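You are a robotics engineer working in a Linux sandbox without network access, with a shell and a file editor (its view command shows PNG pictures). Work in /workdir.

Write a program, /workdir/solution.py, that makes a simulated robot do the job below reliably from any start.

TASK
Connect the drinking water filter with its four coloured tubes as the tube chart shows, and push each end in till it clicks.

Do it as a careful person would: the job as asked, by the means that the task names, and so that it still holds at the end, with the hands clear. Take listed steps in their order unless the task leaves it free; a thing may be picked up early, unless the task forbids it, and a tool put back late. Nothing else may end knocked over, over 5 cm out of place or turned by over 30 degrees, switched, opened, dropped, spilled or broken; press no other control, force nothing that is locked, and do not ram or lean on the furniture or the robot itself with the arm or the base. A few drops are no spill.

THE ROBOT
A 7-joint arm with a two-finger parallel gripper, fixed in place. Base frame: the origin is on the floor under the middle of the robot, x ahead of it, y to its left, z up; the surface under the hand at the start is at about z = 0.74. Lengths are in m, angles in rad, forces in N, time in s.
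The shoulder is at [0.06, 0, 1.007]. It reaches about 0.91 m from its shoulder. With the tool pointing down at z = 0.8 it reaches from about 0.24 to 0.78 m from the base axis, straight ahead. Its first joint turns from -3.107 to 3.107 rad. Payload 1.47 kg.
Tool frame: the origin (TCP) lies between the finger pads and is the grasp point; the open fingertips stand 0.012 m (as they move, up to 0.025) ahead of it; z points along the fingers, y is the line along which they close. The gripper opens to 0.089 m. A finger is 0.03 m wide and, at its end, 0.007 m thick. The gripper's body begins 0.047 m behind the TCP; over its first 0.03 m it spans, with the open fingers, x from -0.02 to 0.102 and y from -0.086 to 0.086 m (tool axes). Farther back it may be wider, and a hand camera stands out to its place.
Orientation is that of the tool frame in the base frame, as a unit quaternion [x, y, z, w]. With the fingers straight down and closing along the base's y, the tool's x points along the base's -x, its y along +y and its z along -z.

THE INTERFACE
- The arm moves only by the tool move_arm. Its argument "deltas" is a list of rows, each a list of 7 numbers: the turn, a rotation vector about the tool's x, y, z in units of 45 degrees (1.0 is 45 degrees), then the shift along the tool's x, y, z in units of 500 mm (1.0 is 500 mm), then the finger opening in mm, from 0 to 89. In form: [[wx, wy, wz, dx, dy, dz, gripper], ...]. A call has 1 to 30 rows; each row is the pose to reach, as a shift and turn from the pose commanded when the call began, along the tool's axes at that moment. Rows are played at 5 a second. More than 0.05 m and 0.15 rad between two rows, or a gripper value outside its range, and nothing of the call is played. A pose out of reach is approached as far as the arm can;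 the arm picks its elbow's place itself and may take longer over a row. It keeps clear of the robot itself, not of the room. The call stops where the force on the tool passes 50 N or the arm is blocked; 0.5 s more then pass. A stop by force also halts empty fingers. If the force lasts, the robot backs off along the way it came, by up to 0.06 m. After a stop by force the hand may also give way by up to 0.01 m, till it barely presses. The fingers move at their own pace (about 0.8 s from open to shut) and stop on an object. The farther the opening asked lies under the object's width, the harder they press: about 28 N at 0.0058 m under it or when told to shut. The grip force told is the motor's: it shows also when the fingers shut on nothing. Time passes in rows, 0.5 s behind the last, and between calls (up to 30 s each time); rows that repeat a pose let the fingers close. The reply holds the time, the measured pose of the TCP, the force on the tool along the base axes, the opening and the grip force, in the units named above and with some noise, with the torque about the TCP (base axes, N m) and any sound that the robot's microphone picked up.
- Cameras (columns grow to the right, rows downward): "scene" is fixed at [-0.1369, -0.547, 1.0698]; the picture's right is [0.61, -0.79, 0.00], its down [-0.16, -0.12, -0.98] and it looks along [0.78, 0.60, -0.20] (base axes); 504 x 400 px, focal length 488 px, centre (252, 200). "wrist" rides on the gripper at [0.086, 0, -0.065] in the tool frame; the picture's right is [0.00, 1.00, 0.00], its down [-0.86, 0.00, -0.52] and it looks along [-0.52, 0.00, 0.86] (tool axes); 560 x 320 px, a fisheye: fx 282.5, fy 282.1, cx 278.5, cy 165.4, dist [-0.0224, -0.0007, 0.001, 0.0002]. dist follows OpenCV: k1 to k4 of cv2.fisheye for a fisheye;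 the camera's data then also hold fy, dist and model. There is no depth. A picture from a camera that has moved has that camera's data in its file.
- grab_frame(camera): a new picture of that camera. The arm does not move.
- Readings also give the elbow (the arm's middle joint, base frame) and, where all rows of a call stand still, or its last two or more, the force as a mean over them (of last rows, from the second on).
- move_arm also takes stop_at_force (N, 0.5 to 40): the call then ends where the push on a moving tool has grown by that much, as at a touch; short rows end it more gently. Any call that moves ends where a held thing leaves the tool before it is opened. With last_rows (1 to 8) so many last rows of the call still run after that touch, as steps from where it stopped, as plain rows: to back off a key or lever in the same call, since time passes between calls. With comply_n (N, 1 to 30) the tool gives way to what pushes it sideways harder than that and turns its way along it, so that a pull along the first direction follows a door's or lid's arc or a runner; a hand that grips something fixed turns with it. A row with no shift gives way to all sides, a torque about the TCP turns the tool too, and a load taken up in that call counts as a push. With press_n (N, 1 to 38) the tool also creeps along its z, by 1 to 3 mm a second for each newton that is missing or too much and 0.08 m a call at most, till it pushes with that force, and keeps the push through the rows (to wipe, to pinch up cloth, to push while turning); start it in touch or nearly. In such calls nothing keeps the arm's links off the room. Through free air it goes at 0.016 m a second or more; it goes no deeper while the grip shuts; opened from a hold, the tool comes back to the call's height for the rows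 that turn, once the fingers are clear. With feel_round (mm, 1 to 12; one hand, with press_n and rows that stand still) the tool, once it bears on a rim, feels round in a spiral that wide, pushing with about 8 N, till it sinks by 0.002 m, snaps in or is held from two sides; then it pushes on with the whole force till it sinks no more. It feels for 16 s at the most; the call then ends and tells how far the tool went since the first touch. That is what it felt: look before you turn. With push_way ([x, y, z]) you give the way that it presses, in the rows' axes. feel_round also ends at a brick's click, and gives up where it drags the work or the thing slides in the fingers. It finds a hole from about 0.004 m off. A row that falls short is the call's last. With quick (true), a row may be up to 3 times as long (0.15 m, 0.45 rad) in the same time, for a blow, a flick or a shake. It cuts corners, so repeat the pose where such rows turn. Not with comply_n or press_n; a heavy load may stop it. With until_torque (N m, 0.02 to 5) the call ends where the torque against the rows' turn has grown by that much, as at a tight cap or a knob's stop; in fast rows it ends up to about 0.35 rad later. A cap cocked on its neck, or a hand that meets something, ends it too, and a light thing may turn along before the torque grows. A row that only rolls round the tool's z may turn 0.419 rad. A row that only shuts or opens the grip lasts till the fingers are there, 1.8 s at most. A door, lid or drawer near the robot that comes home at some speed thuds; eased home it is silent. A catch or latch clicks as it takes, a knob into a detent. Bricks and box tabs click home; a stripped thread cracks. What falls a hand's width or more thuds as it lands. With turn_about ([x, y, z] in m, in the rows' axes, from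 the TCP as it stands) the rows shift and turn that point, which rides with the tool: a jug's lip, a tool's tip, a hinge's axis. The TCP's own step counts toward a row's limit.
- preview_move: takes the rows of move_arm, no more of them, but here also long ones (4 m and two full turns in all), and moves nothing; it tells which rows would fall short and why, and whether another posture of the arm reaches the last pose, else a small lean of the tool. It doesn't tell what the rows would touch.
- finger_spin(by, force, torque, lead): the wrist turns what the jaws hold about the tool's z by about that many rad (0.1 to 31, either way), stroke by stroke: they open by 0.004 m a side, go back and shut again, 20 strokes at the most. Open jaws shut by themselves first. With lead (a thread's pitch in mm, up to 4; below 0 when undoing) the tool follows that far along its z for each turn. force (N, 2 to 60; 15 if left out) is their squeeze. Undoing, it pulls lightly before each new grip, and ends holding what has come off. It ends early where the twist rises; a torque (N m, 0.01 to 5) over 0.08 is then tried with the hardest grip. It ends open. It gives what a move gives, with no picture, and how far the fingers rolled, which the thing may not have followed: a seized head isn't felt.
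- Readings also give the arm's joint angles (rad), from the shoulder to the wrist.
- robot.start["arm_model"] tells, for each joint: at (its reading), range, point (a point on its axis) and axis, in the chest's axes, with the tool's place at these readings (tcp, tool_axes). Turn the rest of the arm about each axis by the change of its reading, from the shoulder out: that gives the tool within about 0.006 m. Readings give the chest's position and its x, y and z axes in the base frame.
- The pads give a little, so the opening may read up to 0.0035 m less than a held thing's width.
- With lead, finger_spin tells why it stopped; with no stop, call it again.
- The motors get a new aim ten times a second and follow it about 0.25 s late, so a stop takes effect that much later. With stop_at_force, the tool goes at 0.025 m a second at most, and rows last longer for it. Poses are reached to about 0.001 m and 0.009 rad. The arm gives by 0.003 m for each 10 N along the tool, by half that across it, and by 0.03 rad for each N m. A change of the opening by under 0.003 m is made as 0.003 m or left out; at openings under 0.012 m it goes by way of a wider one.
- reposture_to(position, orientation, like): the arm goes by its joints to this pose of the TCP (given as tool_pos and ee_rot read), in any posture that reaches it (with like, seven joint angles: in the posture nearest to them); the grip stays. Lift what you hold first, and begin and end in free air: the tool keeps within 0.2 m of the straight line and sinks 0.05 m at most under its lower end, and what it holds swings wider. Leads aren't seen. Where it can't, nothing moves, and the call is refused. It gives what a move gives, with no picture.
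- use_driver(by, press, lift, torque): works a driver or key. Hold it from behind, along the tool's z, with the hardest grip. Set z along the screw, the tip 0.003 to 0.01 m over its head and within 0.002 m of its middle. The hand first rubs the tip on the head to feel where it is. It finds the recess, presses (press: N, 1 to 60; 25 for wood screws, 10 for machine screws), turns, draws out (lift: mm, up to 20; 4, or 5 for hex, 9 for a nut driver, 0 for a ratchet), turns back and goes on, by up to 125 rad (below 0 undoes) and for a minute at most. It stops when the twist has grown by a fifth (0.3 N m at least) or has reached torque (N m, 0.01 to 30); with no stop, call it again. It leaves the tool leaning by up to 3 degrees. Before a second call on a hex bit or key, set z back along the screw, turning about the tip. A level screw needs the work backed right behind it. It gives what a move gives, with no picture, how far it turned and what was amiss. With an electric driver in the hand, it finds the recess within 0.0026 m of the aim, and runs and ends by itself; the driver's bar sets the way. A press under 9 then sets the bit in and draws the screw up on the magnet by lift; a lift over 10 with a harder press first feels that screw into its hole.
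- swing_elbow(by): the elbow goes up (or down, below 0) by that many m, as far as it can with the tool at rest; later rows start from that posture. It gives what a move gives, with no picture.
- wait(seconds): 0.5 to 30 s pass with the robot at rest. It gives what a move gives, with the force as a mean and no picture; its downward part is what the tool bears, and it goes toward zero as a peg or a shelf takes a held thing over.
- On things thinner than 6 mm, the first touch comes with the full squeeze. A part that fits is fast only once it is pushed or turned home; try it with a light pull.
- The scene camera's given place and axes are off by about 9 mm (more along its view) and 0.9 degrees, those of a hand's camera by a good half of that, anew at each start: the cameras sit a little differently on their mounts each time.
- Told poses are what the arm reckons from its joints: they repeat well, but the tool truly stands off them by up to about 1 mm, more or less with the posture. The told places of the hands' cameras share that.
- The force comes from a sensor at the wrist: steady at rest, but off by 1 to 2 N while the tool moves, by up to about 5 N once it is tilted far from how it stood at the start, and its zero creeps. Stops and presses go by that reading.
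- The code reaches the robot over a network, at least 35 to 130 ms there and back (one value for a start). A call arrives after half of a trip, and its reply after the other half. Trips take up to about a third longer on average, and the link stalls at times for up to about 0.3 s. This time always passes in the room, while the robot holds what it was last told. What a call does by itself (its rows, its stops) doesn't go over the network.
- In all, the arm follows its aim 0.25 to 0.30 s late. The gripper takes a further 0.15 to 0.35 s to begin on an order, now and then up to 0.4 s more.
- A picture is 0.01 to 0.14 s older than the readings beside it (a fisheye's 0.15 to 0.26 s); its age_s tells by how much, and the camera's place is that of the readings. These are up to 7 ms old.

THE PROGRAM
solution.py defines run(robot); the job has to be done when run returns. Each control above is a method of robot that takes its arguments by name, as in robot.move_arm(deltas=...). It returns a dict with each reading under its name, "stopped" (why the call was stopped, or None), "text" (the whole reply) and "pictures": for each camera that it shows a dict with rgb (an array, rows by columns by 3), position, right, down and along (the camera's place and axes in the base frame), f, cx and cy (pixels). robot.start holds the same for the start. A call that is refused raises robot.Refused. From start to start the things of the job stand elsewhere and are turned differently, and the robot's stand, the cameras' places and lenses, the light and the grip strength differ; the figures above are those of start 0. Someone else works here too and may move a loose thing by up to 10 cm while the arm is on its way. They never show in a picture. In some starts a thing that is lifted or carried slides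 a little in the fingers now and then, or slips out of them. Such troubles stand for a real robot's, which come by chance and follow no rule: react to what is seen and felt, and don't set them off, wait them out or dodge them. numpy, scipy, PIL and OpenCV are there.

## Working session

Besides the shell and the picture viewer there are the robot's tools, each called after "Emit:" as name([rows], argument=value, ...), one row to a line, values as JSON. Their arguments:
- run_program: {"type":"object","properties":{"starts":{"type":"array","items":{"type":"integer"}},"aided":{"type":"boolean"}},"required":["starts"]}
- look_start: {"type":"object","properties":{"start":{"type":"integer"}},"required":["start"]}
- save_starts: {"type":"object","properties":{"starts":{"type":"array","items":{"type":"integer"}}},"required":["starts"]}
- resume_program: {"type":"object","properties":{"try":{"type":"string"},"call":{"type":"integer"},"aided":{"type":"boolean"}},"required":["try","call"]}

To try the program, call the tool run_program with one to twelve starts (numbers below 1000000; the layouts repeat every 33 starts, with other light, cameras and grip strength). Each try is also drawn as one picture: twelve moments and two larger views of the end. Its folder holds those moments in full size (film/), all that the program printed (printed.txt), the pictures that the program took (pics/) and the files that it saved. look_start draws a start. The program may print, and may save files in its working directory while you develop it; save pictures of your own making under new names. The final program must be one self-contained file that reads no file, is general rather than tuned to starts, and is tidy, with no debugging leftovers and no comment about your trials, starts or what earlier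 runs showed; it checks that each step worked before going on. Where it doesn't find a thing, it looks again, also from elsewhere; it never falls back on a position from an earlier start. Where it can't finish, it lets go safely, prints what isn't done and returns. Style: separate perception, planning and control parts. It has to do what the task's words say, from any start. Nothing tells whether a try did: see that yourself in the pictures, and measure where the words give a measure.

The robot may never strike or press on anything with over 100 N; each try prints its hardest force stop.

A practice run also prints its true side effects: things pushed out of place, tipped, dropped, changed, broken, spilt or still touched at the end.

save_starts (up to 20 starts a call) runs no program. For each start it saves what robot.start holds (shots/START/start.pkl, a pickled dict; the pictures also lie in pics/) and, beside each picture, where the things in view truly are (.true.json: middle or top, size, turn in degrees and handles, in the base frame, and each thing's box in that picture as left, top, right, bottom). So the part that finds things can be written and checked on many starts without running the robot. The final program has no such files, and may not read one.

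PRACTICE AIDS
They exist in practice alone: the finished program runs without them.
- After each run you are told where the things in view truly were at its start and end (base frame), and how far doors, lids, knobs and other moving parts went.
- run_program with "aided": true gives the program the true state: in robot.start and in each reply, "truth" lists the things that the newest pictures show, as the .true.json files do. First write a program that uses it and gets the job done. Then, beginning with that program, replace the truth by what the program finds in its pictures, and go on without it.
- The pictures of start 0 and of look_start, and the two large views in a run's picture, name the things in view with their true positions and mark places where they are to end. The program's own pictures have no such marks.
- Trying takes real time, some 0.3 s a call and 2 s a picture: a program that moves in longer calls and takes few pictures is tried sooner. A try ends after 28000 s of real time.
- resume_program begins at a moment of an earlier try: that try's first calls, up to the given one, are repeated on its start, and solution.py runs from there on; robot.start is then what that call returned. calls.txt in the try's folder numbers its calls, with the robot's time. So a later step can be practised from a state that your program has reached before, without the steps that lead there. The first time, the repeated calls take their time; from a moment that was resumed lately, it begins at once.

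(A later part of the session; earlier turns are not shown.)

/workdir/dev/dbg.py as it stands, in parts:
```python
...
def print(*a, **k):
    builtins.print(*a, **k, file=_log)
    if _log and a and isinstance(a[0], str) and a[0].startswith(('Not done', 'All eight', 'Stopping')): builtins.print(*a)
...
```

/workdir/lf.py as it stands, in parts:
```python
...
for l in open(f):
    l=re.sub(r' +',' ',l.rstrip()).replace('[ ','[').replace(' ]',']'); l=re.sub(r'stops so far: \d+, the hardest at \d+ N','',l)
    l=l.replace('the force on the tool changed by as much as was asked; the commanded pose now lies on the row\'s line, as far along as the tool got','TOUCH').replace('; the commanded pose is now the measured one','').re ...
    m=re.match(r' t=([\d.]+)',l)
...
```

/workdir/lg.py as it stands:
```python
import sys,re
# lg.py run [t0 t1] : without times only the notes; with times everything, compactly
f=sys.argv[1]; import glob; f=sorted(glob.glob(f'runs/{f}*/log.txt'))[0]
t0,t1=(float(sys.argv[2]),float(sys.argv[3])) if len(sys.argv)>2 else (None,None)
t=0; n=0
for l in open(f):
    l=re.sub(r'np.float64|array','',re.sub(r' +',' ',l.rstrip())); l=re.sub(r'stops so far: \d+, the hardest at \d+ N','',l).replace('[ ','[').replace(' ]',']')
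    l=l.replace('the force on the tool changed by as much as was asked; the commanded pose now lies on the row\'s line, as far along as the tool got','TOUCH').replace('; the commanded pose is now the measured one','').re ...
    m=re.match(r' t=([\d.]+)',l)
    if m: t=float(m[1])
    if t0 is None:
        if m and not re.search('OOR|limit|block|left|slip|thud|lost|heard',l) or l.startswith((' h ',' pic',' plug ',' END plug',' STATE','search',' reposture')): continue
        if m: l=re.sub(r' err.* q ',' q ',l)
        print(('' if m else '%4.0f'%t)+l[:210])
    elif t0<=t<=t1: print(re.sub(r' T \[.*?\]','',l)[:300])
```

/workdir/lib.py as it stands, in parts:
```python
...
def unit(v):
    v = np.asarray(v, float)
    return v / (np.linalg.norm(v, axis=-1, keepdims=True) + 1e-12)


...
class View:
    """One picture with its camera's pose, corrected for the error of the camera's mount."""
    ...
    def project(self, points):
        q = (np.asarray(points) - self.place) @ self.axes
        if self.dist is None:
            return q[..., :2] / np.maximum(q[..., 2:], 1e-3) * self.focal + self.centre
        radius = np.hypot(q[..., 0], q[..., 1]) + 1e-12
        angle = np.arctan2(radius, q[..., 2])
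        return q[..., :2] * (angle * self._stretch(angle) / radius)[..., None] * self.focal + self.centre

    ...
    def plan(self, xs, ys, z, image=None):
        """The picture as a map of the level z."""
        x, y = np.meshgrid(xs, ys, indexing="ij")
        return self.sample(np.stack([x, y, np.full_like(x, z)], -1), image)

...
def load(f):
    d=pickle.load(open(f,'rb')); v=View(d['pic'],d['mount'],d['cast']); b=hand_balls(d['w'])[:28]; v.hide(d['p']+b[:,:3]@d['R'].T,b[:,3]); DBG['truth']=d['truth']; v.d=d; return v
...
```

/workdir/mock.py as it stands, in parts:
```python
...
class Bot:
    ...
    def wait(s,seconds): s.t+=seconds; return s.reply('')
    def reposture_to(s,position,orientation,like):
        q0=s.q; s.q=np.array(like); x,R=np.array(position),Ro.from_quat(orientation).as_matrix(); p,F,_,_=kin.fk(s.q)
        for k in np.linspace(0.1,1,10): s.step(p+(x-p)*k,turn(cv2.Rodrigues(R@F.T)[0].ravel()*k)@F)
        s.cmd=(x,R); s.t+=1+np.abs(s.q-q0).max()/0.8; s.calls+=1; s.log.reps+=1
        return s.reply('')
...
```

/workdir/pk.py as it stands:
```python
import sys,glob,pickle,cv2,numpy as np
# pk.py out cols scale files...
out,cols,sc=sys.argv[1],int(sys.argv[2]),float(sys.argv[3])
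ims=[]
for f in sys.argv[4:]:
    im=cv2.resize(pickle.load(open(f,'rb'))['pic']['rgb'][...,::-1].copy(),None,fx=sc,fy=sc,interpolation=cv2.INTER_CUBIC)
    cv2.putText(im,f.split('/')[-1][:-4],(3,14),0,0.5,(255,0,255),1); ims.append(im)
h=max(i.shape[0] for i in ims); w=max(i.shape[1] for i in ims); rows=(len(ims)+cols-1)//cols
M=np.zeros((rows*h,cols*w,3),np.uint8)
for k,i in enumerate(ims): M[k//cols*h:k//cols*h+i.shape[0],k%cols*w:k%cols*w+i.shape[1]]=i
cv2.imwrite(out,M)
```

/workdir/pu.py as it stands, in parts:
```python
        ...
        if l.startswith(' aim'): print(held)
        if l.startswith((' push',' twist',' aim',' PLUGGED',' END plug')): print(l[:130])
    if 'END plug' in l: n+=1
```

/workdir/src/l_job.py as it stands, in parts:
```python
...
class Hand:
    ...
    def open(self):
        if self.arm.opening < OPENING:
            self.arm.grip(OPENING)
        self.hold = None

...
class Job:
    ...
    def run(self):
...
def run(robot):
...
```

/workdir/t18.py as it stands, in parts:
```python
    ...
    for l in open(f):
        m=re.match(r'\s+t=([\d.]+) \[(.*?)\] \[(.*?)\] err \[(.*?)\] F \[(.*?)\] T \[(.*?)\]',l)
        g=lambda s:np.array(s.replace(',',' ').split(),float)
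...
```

View /workdir/viz/a.png

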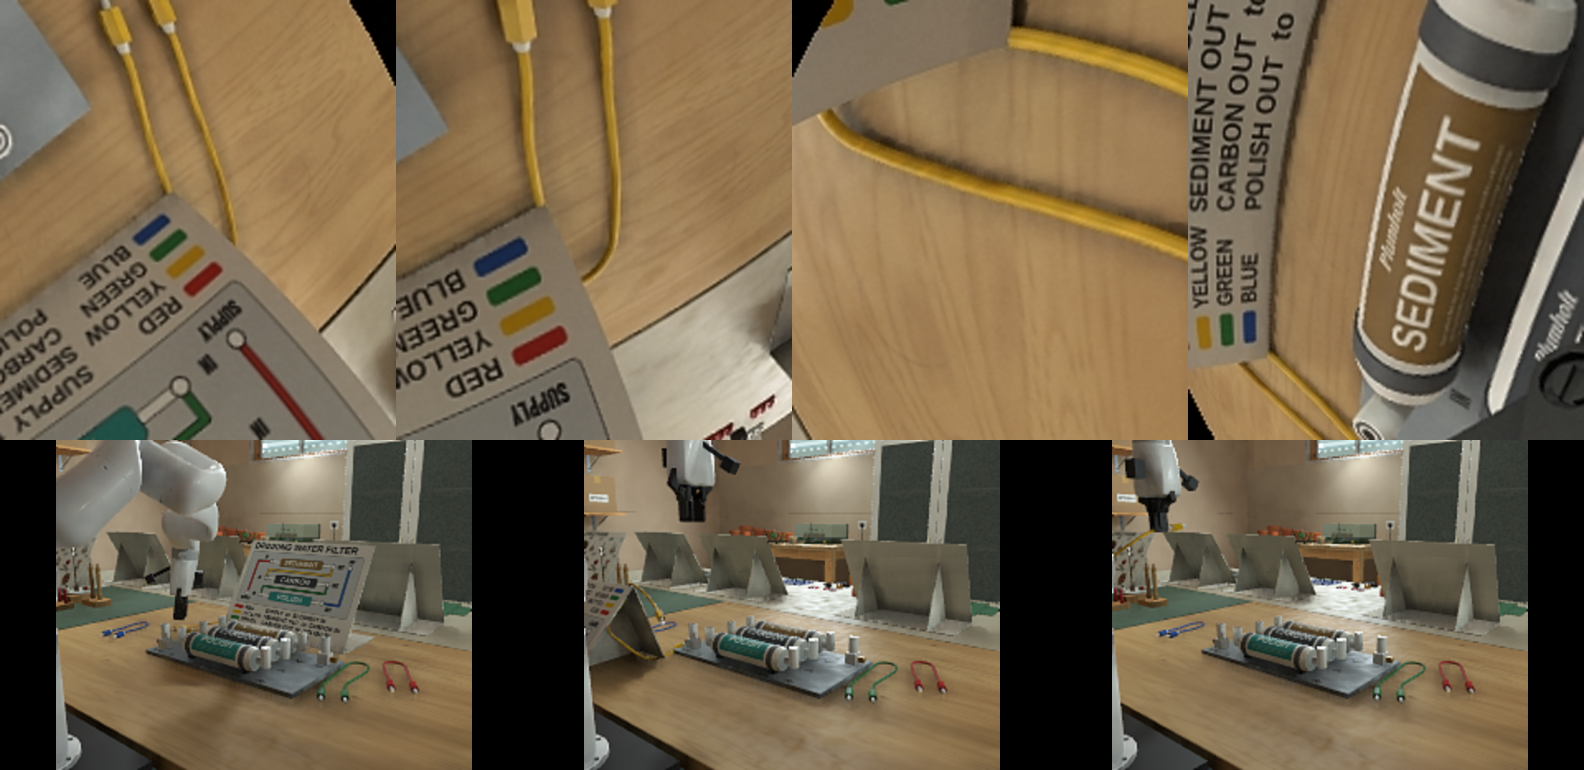

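```bash
cd /workdir && python3 lg.py 017_start22 | grep -v '^ *[0-9]* push' | head -30; ls runs/017_start22/*.pkl | head -16 | xargs python3 pk.py viz/a.png 4 0.7
```

```text
  20cal 28 0.22 0.39 [1.7 0.5 -7.8 12.2 3.5 -6.6] [0.6095 -0.0534 0.8167 -0.0416]
  33 END found2 yellow m0.85 [0.6954 0.2472 0.7471] az+90 -126 tilt 89.1 err [-0.3 0. 0.2] true yaw -126.0 tilt 90
  33 END found2 yellow m0.85 [0.6694 0.2117 0.7457] az+90 -126 tilt 87.7 err [-0.2 -0.5 -1.] true yaw -126.0 tilt 90
  33 move [((1.3), 105, ([145., -15., 0.]), ([0.674, 0.208, 0.77])), None]
  44 END take yellow m0.80 [0.6692 0.2115 0.7478] az+90 -124 tilt 90.0 err [-0.4 -0.6 0.8] true yaw -126.0 tilt 90
  49 END held yellow m0.00 [0.6691 0.2116 0.7479] az+90 -124 tilt 90.0 err [-0.4 -0.4 0.9] true yaw -126.0 tilt 90
  49 held [1.4 0.2 0.1] 0.001
  62 lay [0.3 0.2 0.7478] [0.3 -0. 0.7478]
 t=79.8 [0.3 0.0079 0.8571] [-90 -12 0] q [-0.4 -0.7 0.3 2.9 0.5 1. 1.1] el 1.27 heard: thud, thud, thud
 120 move [None, None]
 120The yellow tube: no part of it can be taken.
 130 follow [(([0.61 , -0.053, 0.817, -0.042]), 7), (([0.61 , -0.053, 0.817, -0.042]), 7)]
 169 move [None, None]
 169The yellow tube: no part of it can be taken.
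 179 follow [(([0.61 , -0.054, 0.817, -0.042]), 7), (([0.61 , -0.054, 0.817, -0.042]), 7)]
 212 move [None, None]
 212The yellow tube: no part of it can be taken.
 222 follow [(([0.61 , -0.054, 0.817, -0.041]), 7), (([0.61 , -0.054, 0.817, -0.042]), 7)]
 236 END found2 green m0.91 [0.4411 -0.2582 0.7464] az+90 -98 tilt 87.9 err [0.4 0. -0.4] true yaw -97.0 tilt 90
 236 END found2 green m0.89 [0.4454 -0.2146 0.747] az+90 -97 tilt 84.3 err [0.8 0.7 0.5] true yaw -97.0 tilt 89
 236 plan 4.6 1.8 lean 39 [-187. 51. 0.] 1
 243 END take green m0.88 [0.4419 -0.2583 0.7478] az+90 -97 tilt 89.9 err [1.3 -0. 0.8] true yaw -97.0 tilt 90
 248 END held green m0.00 [0.442 -0.2584 0.749] az+90 -97 tilt 89.9 err [1.4 -0.1 2.] true yaw -97.0 tilt 90
 248 held [-0. 0. 0.] 0.058
 262 END held green m0.00 [0.5134 -0.2674 1.05] az+90 -98 tilt 17.5 err [-1. 0.4 1.2] true yaw -97.0 tilt 18
 262 held [-0. 0. 0.] 0.048
 262 areas [0. 0.]
 262 first POLISH IN -75 1
 267 END held green m0.00 [0.5431 0.0745 0.9368] az+90 15 tilt 17.4 err [-0.3 -1. 1.9] true yaw 15.0 tilt 18
 267 held [-0. 0. 0.] 0.058
```

View /workdir/viz/a.png

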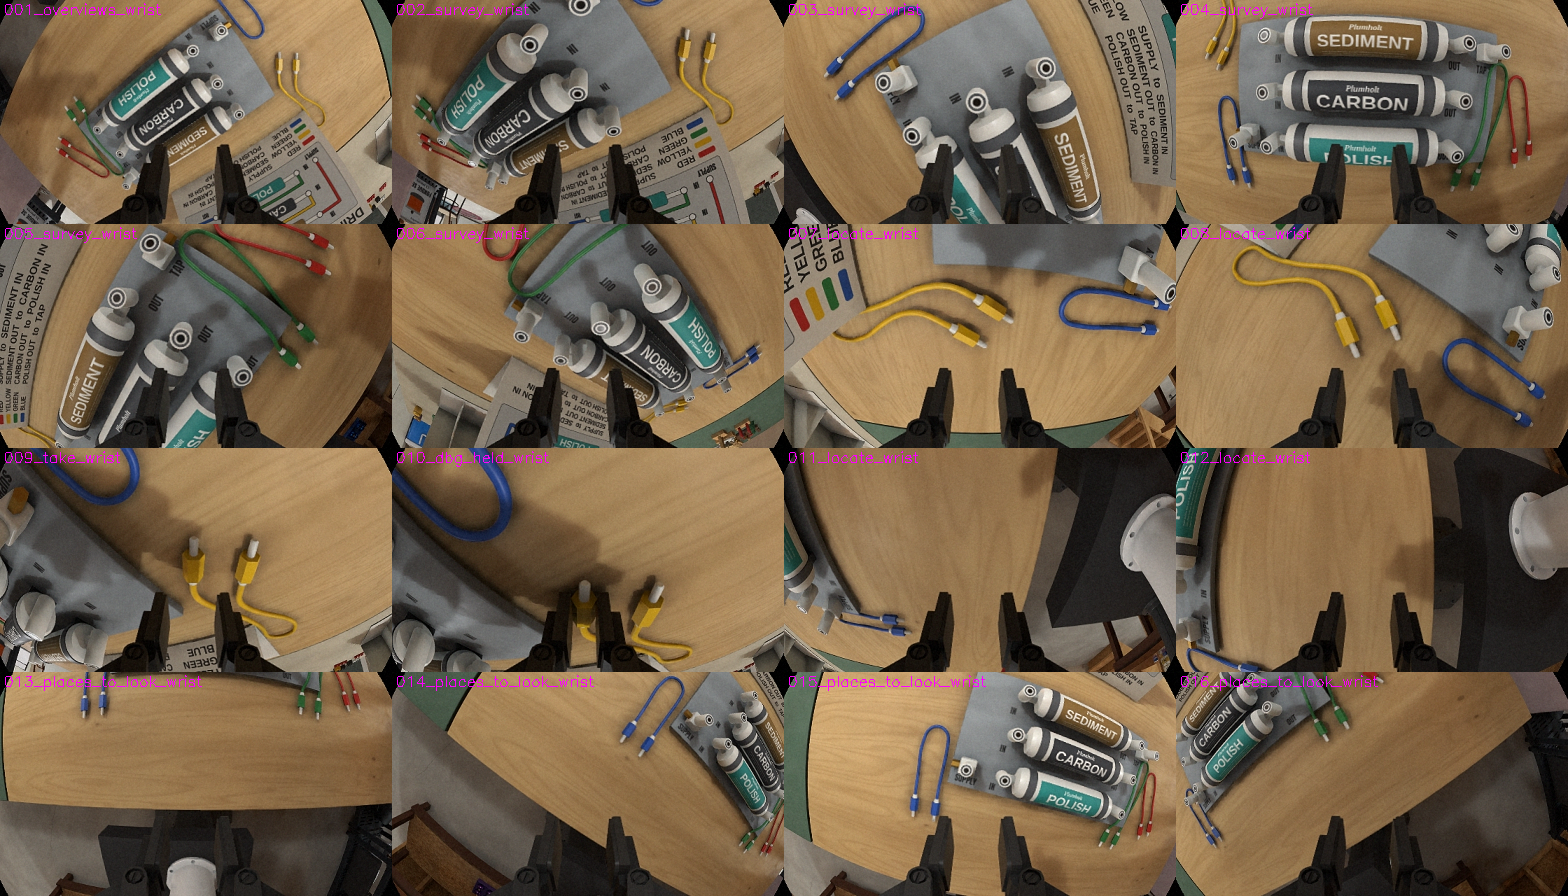

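```bash
cd /workdir && sh mklib.sh && cat > t20.py <<'E'
import sys,glob,pickle,cv2,numpy as np
from lib import *
ims=[]
for r in sys.argv[1:]:
    fs=sorted(glob.glob(f'runs/{r}/*_wrist.pkl')); D=[pickle.load(open(f,'rb')) for f in fs]
    mount=D[-1]['mount']
    xs,ys=np.arange(1.1,0.0,-0.004),np.arange(0.75,-0.75,-0.004); S=[]
    x,y=np.meshgrid(xs,ys,indexing='ij'); P=np.stack([x,y,np.full_like(x,0.74)],-1)
    for d in D[:70]:
        v=View(d['pic'],mount)
        if v.place[2]<0.93: continue
        im=v.plan(xs,ys,0.74).astype(np.float32); uv=v.project(P)
        ok=(uv[...,0]>20)&(uv[...,0]<540)&(uv[...,1]>2)&((uv[...,1]<190)|(np.abs(uv[...,0]-280)>120)&(uv[...,1]<300))&(unit(v.place-P)[...,2]>0.35)
        im[~ok]=np.nan; S.append(im)
    M=np.nan_to_num(np.nanmedian(S,0)).astype(np.uint8)[...,::-1].copy()
    for X in (0.2,0.3,0.4): 
        i=int((1.1-X)/0.004); M[i,::4]=(255,0,255)
    for Y in (-0.5,0,0.5): M[::4,int((0.75-Y)/0.004)]=(255,0,255)
    cv2.putText(M,r,(3,14),0,0.5,(255,255,255),1); ims.append(M)
while len(ims)%4: ims.append(ims[0]*0)
cv2.imwrite('viz/a.png',np.vstack([np.hstack(ims[i:i+4]) for i in range(0,len(ims),4)]))
E
python3 -W ignore t20.py $(cd runs; ls -d 017*)
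```

```text
(no output)
```

View /workdir/viz/a.png

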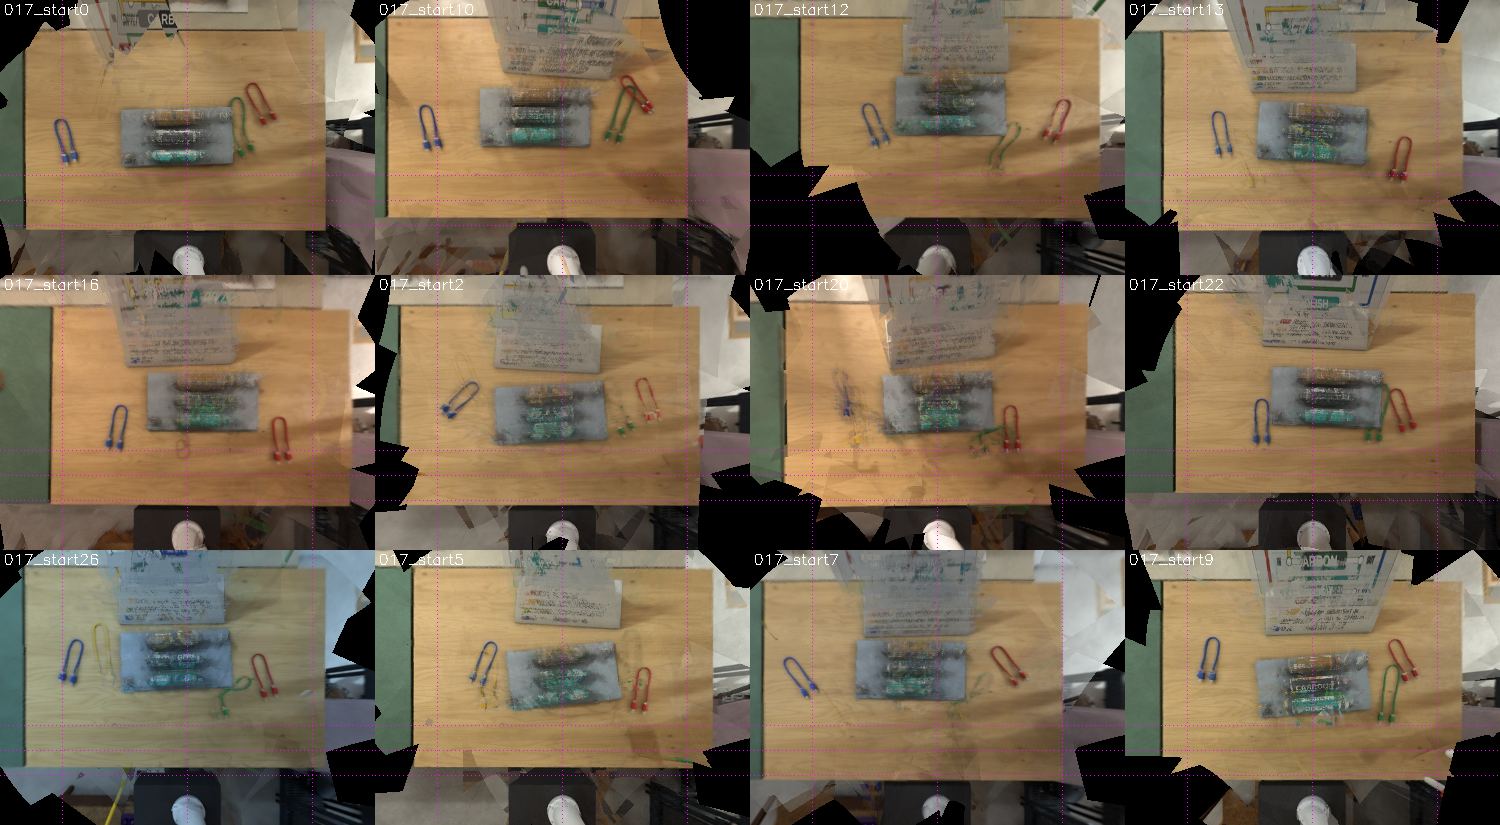

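```bash
cd /workdir && cat > lg.py <<'E'
import sys,re
# lg.py run [t0 t1 [n]] : without times only the notes; with times everything, compactly (n: notes only)
f=sys.argv[1]; import glob; f=sorted(glob.glob(f'runs/{f}/log.txt') or glob.glob(f'runs/{f}*/log.txt'))[0]
t0,t1=(float(sys.argv[2]),float(sys.argv[3])) if len(sys.argv)>2 else (0,1e9)
notes=len(sys.argv)!=4
t=0; n=0; pic=0
for l in open(f):
    l=re.sub(r'np.float64|array','',re.sub(r' +',' ',l.rstrip())); l=re.sub(r'stops so far: \d+, the hardest at \d+ N','',l).replace('[ ','[').replace(' ]',']')
    l=l.replace('the force on the tool changed by as much as was asked; the commanded pose now lies on the row\'s line, as far along as the tool got','TOUCH').replace('; the commanded pose is now the measured one','').replace('out of reach, approached as far as the arm can: ','OOR ')
    m=re.match(r' t=([\d.]+)',l)
    if m: t=float(m[1])
    if l.startswith(' pic'): pic=int(l.split()[1])
    if not t0<=t<=t1: continue
    if notes:
        if m and not re.search('OOR|limit|block|left|slip|thud|lost|50 N',l) or l.startswith((' h ',' pic',' plug ',' END plug',' STATE','search',' reposture',' push',' held',' END held',' END take',' follow',' stand',' aim',' lay')): continue
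        if m: l=re.sub(r' err.* q ',' q ',l)
        l=re.sub(r' az\+90.*err',' e',l); l=re.sub(r' true yaw .* tilt',' tilt',l)
        print(('' if m else '%4.0f p%d'%(t,pic))+l[:170])
    else: print(re.sub(r' T \[.*?\]','',l)[:300])
E
python3 lg.py 017_start9 | head -90
```

```text
  20 p6cal 27 0.24 0.4 [-3.4 1. 12.5 -16.1 2.1 9.3] [0.5616 -0.0009 0.8156 0.0802]
  31 p8 END found2 yellow m0.86 [0.3567 0.1302 0.7463] e [0.6 1. -1.4] tilt 91
  31 p8 END found2 yellow m0.84 [0.3704 0.17 0.7474] e [0.4 0.1 -0.3] tilt 90
  31 p8 plan 4.5 2.3 lean 53 [156. 36. 0.] 1
  63 p11 areas [324. 0.]
  63 p11 first CARBON IN 165 1
  93 p13 PLUGGED yellow CARBON IN 1 0.0005
 154 p21 END found2 yellow m0.74 [0.5277 0.0945 0.7638] e [-0.3 1.1 -0.4] tilt 58
 171 p23 END found4 yellow m0.71 [0.5282 0.0951 0.7648] e [0.3 0.7 -0.4] tilt 52
 171 p23The yellow tube: its free end cannot be reached.
 187 p26 END found2 yellow m0.78 [0.5288 0.0966 0.7637] e [0.6 1.7 -0.8] tilt 52
 187 p26The yellow tube: its free end cannot be reached.
 228 p31 END found3 yellow m0.77 [0.5281 0.0954 0.7647] e [-0.1 0.7 0.1] tilt 54
 228 p31The yellow tube: its free end cannot be reached.
 246 p34 END found2 green m0.92 [0.4215 -0.2646 0.7454] e [0.9 0.6 -1.4] tilt 90
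 246 p34 END found2 green m0.90 [0.4141 -0.3075 0.7478] e [0.4 0.7 0.6] tilt 90
 246 p34 plan 4.5 1.6 lean 39 [-189. 51. 0.] 1
 286 p37 areas [179. 0.]
 286 p37 first POLISH IN -68 1
 322 p39 PLUGGED green POLISH IN 1 0.0005
 332 p41 END found2 green m0.89 [0.4227 0.1305 0.7559] e [0.3 1.7 1.1] tilt 16
 332 p41 second CARBON OUT 3.1 1.3 lean 32 [-91. -42. 18.] round 120 to 38
 399 p45 PLUGGED green CARBON OUT 1 0.0015000000000000005
 409 p47 END found2 red m0.92 [0.5979 -0.4082 0.7477] e [0.9 1. 0.6] tilt 90
 409 p47 END found2 red m0.91 [0.5794 -0.3687 0.7471] e [1.3 0.6 0.1] tilt 90
 409 p47 move [((1.1), 85, ([-155., 5., -0.]), ([0.593, -0.363, 0.768])), None]
 466 p51 END found2 red m0.94 [0.2759 -0.0687 0.7477] e [0.8 0.2 0.6] tilt 90
 466 p51 END found2 red m0.84 [0.3571 -0.0506 0.7426] e [0.4 0.3 -2.7] tilt 90
 466 p51 plan 21.4 1.0 lean 39 [110. 51. 0.] 1
 466 p51 move [((0.9), 65, ([110., 25., 0.]), ([0.284, -0.091, 0.771])), None]
 503 p55 END found2 red m0.94 [0.3988 -0.0109 0.746] e [-0.4 -0.1 -0.9] tilt 90
 503 p55 END found2 red m0.92 [0.3309 -0.0005 0.7464] e [0.6 0.1 -0.6] tilt 90
 503 p55 plan 21.4 1.1 lean 39 [77. 51. 0.] -1
 527 p58 areas [308. 661.]
 527 p58 first SEDIMENT IN 98 -1
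 560 p60 PLUGGED red SEDIMENT IN 1 0.0005
 569 p62 END found2 red m0.84 [0.592 0.1228 0.7965] e [-0.2 1.7 0.8] tilt 12
 569 p62The red tube: its free end cannot be reached.
 591 p65 END found2 red m0.83 [0.5919 0.1222 0.7962] e [-0.3 1.2 0.5] tilt 12
 591 p65The red tube: its free end cannot be reached.
 618 p68 END found2 red m0.83 [0.5921 0.1221 0.7962] e [-0.1 1. 0.4] tilt 12
 618 p68The red tube: its free end cannot be reached.
 637 p71 END found2 blue m0.91 [0.5803 0.3944 0.7469] e [0.6 1.6 -0.] tilt 90
 637 p71 END found2 blue m0.90 [0.5857 0.4368 0.7486] e [0.1 0.3 1.5] tilt 90
 637 p71 move [((1.3), 105, ([172., -15., 0.]), ([0.586, 0.394, 0.77])), None]
 686 p75 END found2 blue m0.91 [0.3285 0.001 0.7463] e [0.8 1.4 -0.7] tilt 90
 686 p75 END found2 blue m0.89 [0.2468 0.0218 0.7484] e [1.6 0.9 1.2] tilt 90
 686 p75 plan 2.4 1.0 lean 39 [-111. 51. -0.] -1
 717 p78 areas [269. 586.]
 717 p78 first POLISH OUT -158 -1
 750 p80 PLUGGED blue POLISH OUT 1 0.0015000000000000005
 756 p82 END found2 blue m0.90 [0.5185 -0.1594 0.7965] e [0.9 -0.4 0.7] tilt 12
 756 p82 second TAP 0.5 0.1 lean 32 [-100. -42. -8.] round 40 to -105
 799 p86 PLUGGED blue TAP 1 0.0005
 807 p89 inspect CARBON OUT 0.002137951851697406
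 807 p89 inspect TAP 0.001787466992457909
 807 p89 inspect POLISH OUT 0.001718457846976773
 823 p92 inspect CARBON IN 0.0016904181814419994
 823 p92 inspect POLISH IN 0.00102208112831359
 823 p92 inspect SEDIMENT IN 0.0015257464749597327
 875 p102 END found2 yellow m0.72 [0.5287 0.0942 0.7633] e [0.6 2.2 1.3] tilt 67
 886 p104 END found2 yellow m0.72 [0.5287 0.0943 0.7634] e [0.6 2.3 1.3] tilt 67
 886 p104The yellow tube: its free end cannot be reached.
 903 p107 END found2 yellow m0.67 [0.5181 0.0963 0.7699] e [-6.1 0.5 3.8] tilt 67
1156 p146The yellow tube: its free end was not found.
```

```bash
cd /workdir && cat > pn.py <<'E'
import sys,glob,subprocess
# pn.py run cols scale n n n...
r=sys.argv[1]
subprocess.run(['python3','pk.py','viz/a.png',sys.argv[2],sys.argv[3]]+[glob.glob(f'runs/{r}/{int(n):03d}_*.pkl')[0] for n in sys.argv[4:]])
E
python3 pn.py 017_start9 3 0.9 11 12 13 14 15 20 21 22 23
```

```text
(no output)
```

View /workdir/viz/a.png

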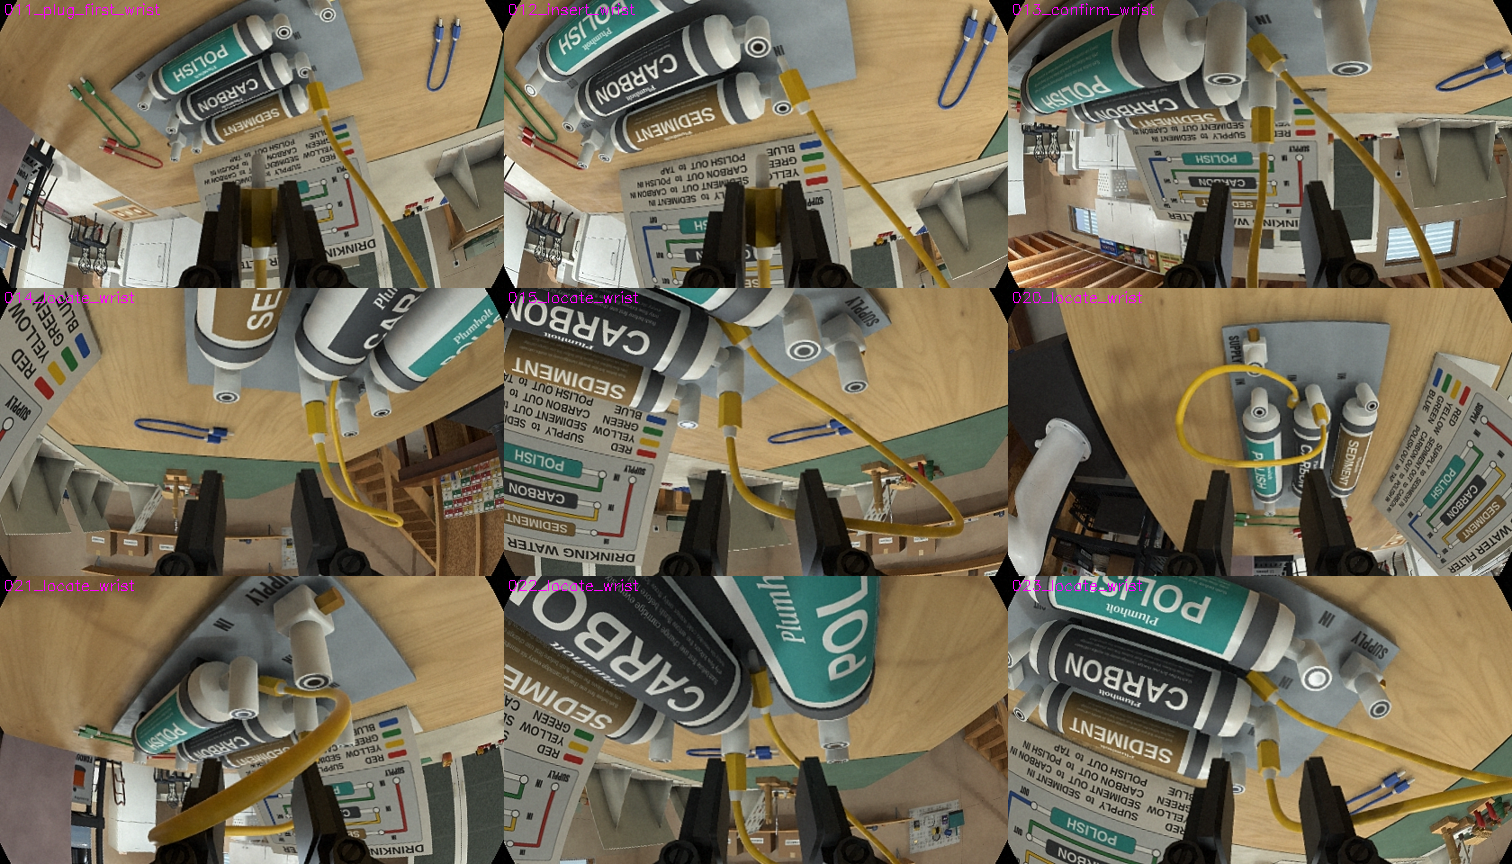

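```bash
cd /workdir && python3 lg.py 017_start10 0 700 n | grep -v "END found.*tilt 9[01]" | head -50; echo; python3 lg.py 017_start13 | grep -i "green\|first\|second" | head -24
```

```text
  21 p6cal 30 0.17 0.34 [-4.1 1. -8. 5.3 -3.9 8.] [0.629 0.1119 0.816 -0.0043]
  28 p8 move [((1.2), 85, ([197., 5., -0.]), ([0.494, 0.408, 0.768])), None]
  80 p12 plan 4.0 1.1 lean 39 [-36. 51. -0.] 1
 106 p15 areas [199. 0.]
 106 p15 first CARBON IN 172 1
 t=196.0 [0.6047 0.2408 0.8468] [173 -38 1] q [0.3 0.4 0.2 2.1 -1.3 0.4 -1.4] el 1.26  stopped in row 3: the force on the tool passed its limit at 50 N (the readings are 
 215 p17 PLUGGED yellow CARBON IN 0 inf
 215 p17The yellow tube: it has not clicked home in CARBON IN.
 232 p20 END found2 yellow m0.76 [0.6198 0.305 0.7603] e [0.9 -0.8 -1.2] tilt 87
 232 p20 move [((1.3), 105, ([159., -16., 0.]), ([0.626, 0.302, 0.782])), None]
 287 p27 END found3 yellow m0.80 [0.5143 0.2246 0.7561] e [-0. 0.1 -0.2] tilt 96
 287 p27 plan 3.2 0.3 lean 39 [6. 55. 0.] 1
 321 p30 areas [326. 0.]
 321 p30 first CARBON IN 172 1
 362 p32 PLUGGED yellow CARBON IN 1 0.001
 368 p34 END found2 yellow m0.70 [0.68 0.2869 0.7684] e [0.2 0.3 0.7] tilt 36
 383 p36 END found3 yellow m0.73 [0.6796 0.287 0.7684] e [-0.3 0.4 0.7] tilt 36
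 383 p36 second SEDIMENT OUT 3.9 2.9 lean 25 [73. -38. -41.] round -125 to -135
 403 p37The yellow tube: the end is not where it was.
 591 p67The yellow tube: its free end was not found.
 605 p70 plan 6.8 3.2 lean 53 [145. 37. 0.] -1
 636 p73 areas [0. 21.]
 636 p73 first POLISH IN 105 -1
 671 p75 PLUGGED green POLISH IN 1 0.001
 690 p77 END found2 green m0.81 [0.5122 0.1884 0.7563] e [0.8 -0.5 1.5] tilt 13
 690 p77 second CARBON OUT 1.9 1.4 lean 32 [-136. -43. 13.] round 61 to -75

  52 p11 first CARBON IN -53 -1
 105 p15 second SEDIMENT OUT 1.5 0.2 lean 39 [165. -21. 7.] round -149 to -98
 185 p21 END found2 green m0.90 [0.3924 -0.2186 0.7458] e [-0.3 0.9 -1.] tilt 90
 185 p21 END found2 green m0.88 [0.3956 -0.1748 0.7463] e [-0. 0.6 -0.2] tilt 89
 212 p24 first POLISH IN 105 -1
 252 p26 PLUGGED green POLISH IN 1 0.001
 259 p28 END found2 green m0.81 [0.4681 0.0957 0.7689] e [0.4 -0.3 -0.] tilt 18
 259 p28 second CARBON OUT 6.5 3.0 lean 25 [179. -43. 4.] round 60 to 150
 304 p29The green tube: the end is not where it was.
 351 p34 END found2 green m0.87 [0.4879 0.1182 0.7695] e [-0.6 0.6 0.7] tilt 17
 351 p34The green tube: its free end cannot be reached.
 372 p37 END found2 green m0.86 [0.488 0.1178 0.7692] e [-0.5 0.2 0.4] tilt 17
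 372 p37The green tube: its free end cannot be reached.
 430 p43 first SUPPLY 158 1
 488 p49 second SEDIMENT IN 2.3 0.3 lean 32 [108. -40. 10.] round -83 to 90
 644 p62 first POLISH OUT -150 -1
 681 p66 second TAP 0.4 0.1 lean 32 [-88. -43. -6.] round 28 to -105
 759 p78 END found2 green m0.85 [0.4886 0.1191 0.7687] e [0.1 -0.7 -0.1] tilt 17
 759 p78The green tube: its free end cannot be reached.
 777 p81 END found2 green m0.86 [0.4884 0.1195 0.7688] e [-0.1 -0.4 -0.] tilt 17
 777 p81The green tube: its free end cannot be reached.
 796 p84 END found2 green m0.85 [0.4884 0.1191 0.7687] e [-0.1 -0.7 -0.1] tilt 17
 796 p84The green tube: its free end cannot be reached.
 850 p93 END found2 green m0.86 [0.4883 0.1198 0.7689] e [-0.2 -0.1 0.1] tilt 17
```

```bash
cd /workdir && python3 lg.py 017_start16 | grep -v "END found.*tilt 9[01]" | head -60; echo; python3 lg.py 017_start20 | grep -v "END found.*tilt 9[01]" | head -70
```

```text
  20 p6cal 28 0.37 0.73 [2.8 2.7 -6.9 -0.7 -8.8 11.5] [0.5925 -0.0537 0.8157 -0.0045]
  30 p8 plan 3.9 1.6 lean 45 [176. 45. 0.] 1
  62 p11 areas [396. 0.]
  62 p11 first CARBON IN 158 1
  93 p13 PLUGGED yellow CARBON IN 1 0.0005
 115 p15 END found2 yellow m0.82 [0.6278 0.1194 0.768] e [-0.9 -1. -1.7] tilt 9
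 115 p15 second SEDIMENT OUT 1.1 0.0 lean 32 [140. -41. 0.] round -130 to -112
 188 p19 PLUGGED yellow SEDIMENT OUT 1 0.0
 193 p21 plan 7.0 3.1 lean 53 [-156. 37. -0.] -1
 218 p24 areas [69. 868.]
 218 p24 first POLISH IN 75 -1
 260 p26 PLUGGED green POLISH IN 1 0.0015000000000000005
 271 p28 END found2 green m0.71 [0.4663 0.0762 0.7521] e [-0.2 -3.1 0.1] tilt 44
 283 p30 END found3 green m0.73 [0.4671 0.0778 0.7523] e [0.7 -1.4 0.3] tilt 44
 283 p30 second CARBON OUT 5.0 3.5 lean 52 [-154. -9. -0.] round 114 to -105
 320 p32The green tube: it is caught on the way.
 673 p76The green tube: its free end was not found.
 t=970.3 [0.4352 0.0078 0.9521] [-150 -37 0] q [-0.9 -0.8 0.7 2.8 1.3 1. 1.6] el 1.23 OOR row 1 (row 1: the arm would meet the robot's body; short by 0.015 m and 0.07 rad
 t=971.1 [0.4352 0.0079 0.952] [-150 -37 0] q [-0.9 -0.8 0.7 2.8 1.3 1. 1.6] el 1.23 OOR row 1 (row 1: the arm would meet the robot's body; short by 0.023 m and 0.105 rad
 t=971.9 [0.4352 0.0079 0.952] [-150 -37 0] q [-0.9 -0.8 0.7 2.8 1.3 1. 1.6] el 1.23 OOR row 1 (row 1: the arm would meet the robot's body; short by 0.034 m and 0.0 rad)
1015 p120The green tube: its free end was not found.
1035 p123 plan 4.2 1.3 lean 45 [-177. 45. -0.] 1
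1074 p126 areas [586. 155.]
1074 p126 first SUPPLY 158 1
1175 p128 PLUGGED red SUPPLY 0 inf
1175 p128The red tube: it has not clicked home in SUPPLY.
1190 p131 move [((1.2), 85, ([168., 5., 10.]), ([0.598, 0.154, 0.78])), None]
1201 p132The red tube: something is in the fingers' way.
1217 p135 move [((14.9), 105, ([157., -15., 0.]), ([0.581, 0.13 , 0.782])), None]
1237 p136The red tube: something is in the fingers' way.
1258 p139 plan 2.6 1.1 lean 39 [170. 51. 0.] -1
1280 p142 areas [211. 530.]
1280 p142 first POLISH OUT -165 -1

  20 p6cal 27 0.6 1.23 [4.5 -0.9 -4.8 -10.3 14.3 -2.] [0.5868 0.0016 0.8168 0.0287]
  31 p8 plan 3.8 1.5 lean 45 [188. 44. -0.] 1
  64 p11 areas [195. 0.]
  64 p11 first CARBON IN 158 1
  96 p13 PLUGGED yellow CARBON IN 1 0.0015000000000000005
 102 p15 END found2 yellow m0.82 [0.6515 0.1606 0.7719] e [1.2 1.1 2.2] tilt 9
 102 p15 second SEDIMENT OUT 1.2 0.2 lean 32 [122. -33. 10.] round -99 to -105
 162 p19 PLUGGED yellow SEDIMENT OUT 1 0.0015000000000000005
 167 p21 plan 8.3 2.3 lean 53 [-152. 37. -0.] -1
 192 p24 areas [59. 825.]
 192 p24 first POLISH IN 90 -1
 228 p26 PLUGGED green POLISH IN 1 0.0005
 240 p28 END found2 green m0.84 [0.455 0.1196 0.7544] e [1.7 1.6 1.6] tilt 40
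 240 p28 second CARBON OUT 2.9 1.6 lean 45 [-147. -8. 12.] round 109 to -90
 253 p29The green tube: the end is not where it was.
 271 p32 END found2 green m0.89 [0.4707 0.1051 0.7584] e [2. 0. 1.6] tilt 16
 271 p32 second CARBON OUT 6.1 0.9 lean 32 [164. -23. 16.] round 81 to 150
 302 p34The green tube: it is caught on the way.
 336 p37 END found2 green m0.87 [0.4714 0.0995 0.7571] e [2.7 1.6 1.3] tilt 14
 336 p37 second CARBON OUT 3.5 2.9 lean 39 [-152. -25. -3.] round 74 to -90
 387 p41 PLUGGED green CARBON OUT 1 0.003
 400 p43 plan 4.2 1.2 lean 39 [-179. 50. -0.] 1
 426 p46 areas [610. 233.]
 426 p46 first SUPPLY 150 1
 475 p48 PLUGGED red SUPPLY 1 0.001
 482 p50 END found2 red m0.81 [0.5307 0.2105 0.7979] e [1.2 1.4 2.2] tilt 12
 482 p50 second SEDIMENT IN 2.0 0.2 lean 32 [96. -41. 7.] round -72 to 90
 530 p54 PLUGGED red SEDIMENT IN 1 0.001
 542 p56 END found2 blue m0.71 [0.5351 0.3661 0.7502] e [1.3 0.4 2.5] tilt 76
 550 p58 END found4 blue m0.70 [0.5356 0.366 0.7493] e [1.7 0.3 1.7] tilt 76
 550 p58 move [None, ((0.7), 90, ([3., -0., 0.]), ([0.593, 0.358, 0.768]))]
 592 p60 END found2 blue m0.72 [0.3693 0.068 0.7482] e [1.5 -0.1 0.6] tilt 76
 604 p62 END found4 blue m0.73 [0.3689 0.0688 0.7487] e [1.1 0.6 1.] tilt 76
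 604 p62 move [None, ((0.7), 90, ([-79., -0., -0.]), ([0.371, -0.039, 0.768]))]
 650 p64 END found2 blue m0.78 [0.3095 0.1034 0.7525] e [1.1 -0.6 1.8] tilt 98
 650 p64 plan 3.0 1.4 lean 39 [97. 51. 0.] -1
 687 p67 areas [174. 286.]
 687 p67 first POLISH OUT -158 -1
 727 p69 PLUGGED blue POLISH OUT 1 0.0024999999999999996
 740 p73 END found2 blue m0.76 [0.5393 -0.1305 0.8102] e [2.3 0.7 2.3] tilt 16
 740 p73 second TAP 27.3 14.2 lean 25 [-41. -8. -3.] round -13 to -112
 759 p74The blue tube: something is in the fingers' way.
 782 p77 END found2 blue m0.83 [0.5379 -0.1324 0.811] e [1. -1. 3.1] tilt 16
 782 p77 second TAP 26.2 16.6 lean 25 [-50. -8. -3.] round -8 to -112
 832 p81 PLUGGED blue TAP 1 0.002
 843 p84 inspect SEDIMENT OUT 0.0025523043417963187
 843 p84 inspect CARBON OUT 0.003467730311883077
 843 p84 inspect POLISH OUT 0.003568038334412882
 843 p84 inspect TAP 0.0038236569064439285
 859 p87 inspect CARBON IN 0.003824656586197017
 859 p87 inspect POLISH IN 0.00293247479253278
 859 p87 inspect SEDIMENT IN 0.0033378926471460124
 859 p87 inspect SUPPLY 0.002242189418752094
 921 p88 PLUGGED yellow CARBON IN 0 0.002
 998 p89 PLUGGED green POLISH IN 0 0.002
1070 p90 PLUGGED green CARBON OUT 0 0.0005
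1145 p91 PLUGGED red SEDIMENT IN 0 0.002
1221 p92 PLUGGED blue POLISH OUT 0 0.0015000000000000005
1284 p93 PLUGGED blue TAP 0 0.0
1294 p96 inspect SEDIMENT OUT 0.0017396153611146659
1294 p96 inspect CARBON OUT 0.0022753726412860775
1294 p96 inspect POLISH OUT 0.0030418115188118877
1294 p96 inspect TAP 0.0023758109376735836
```

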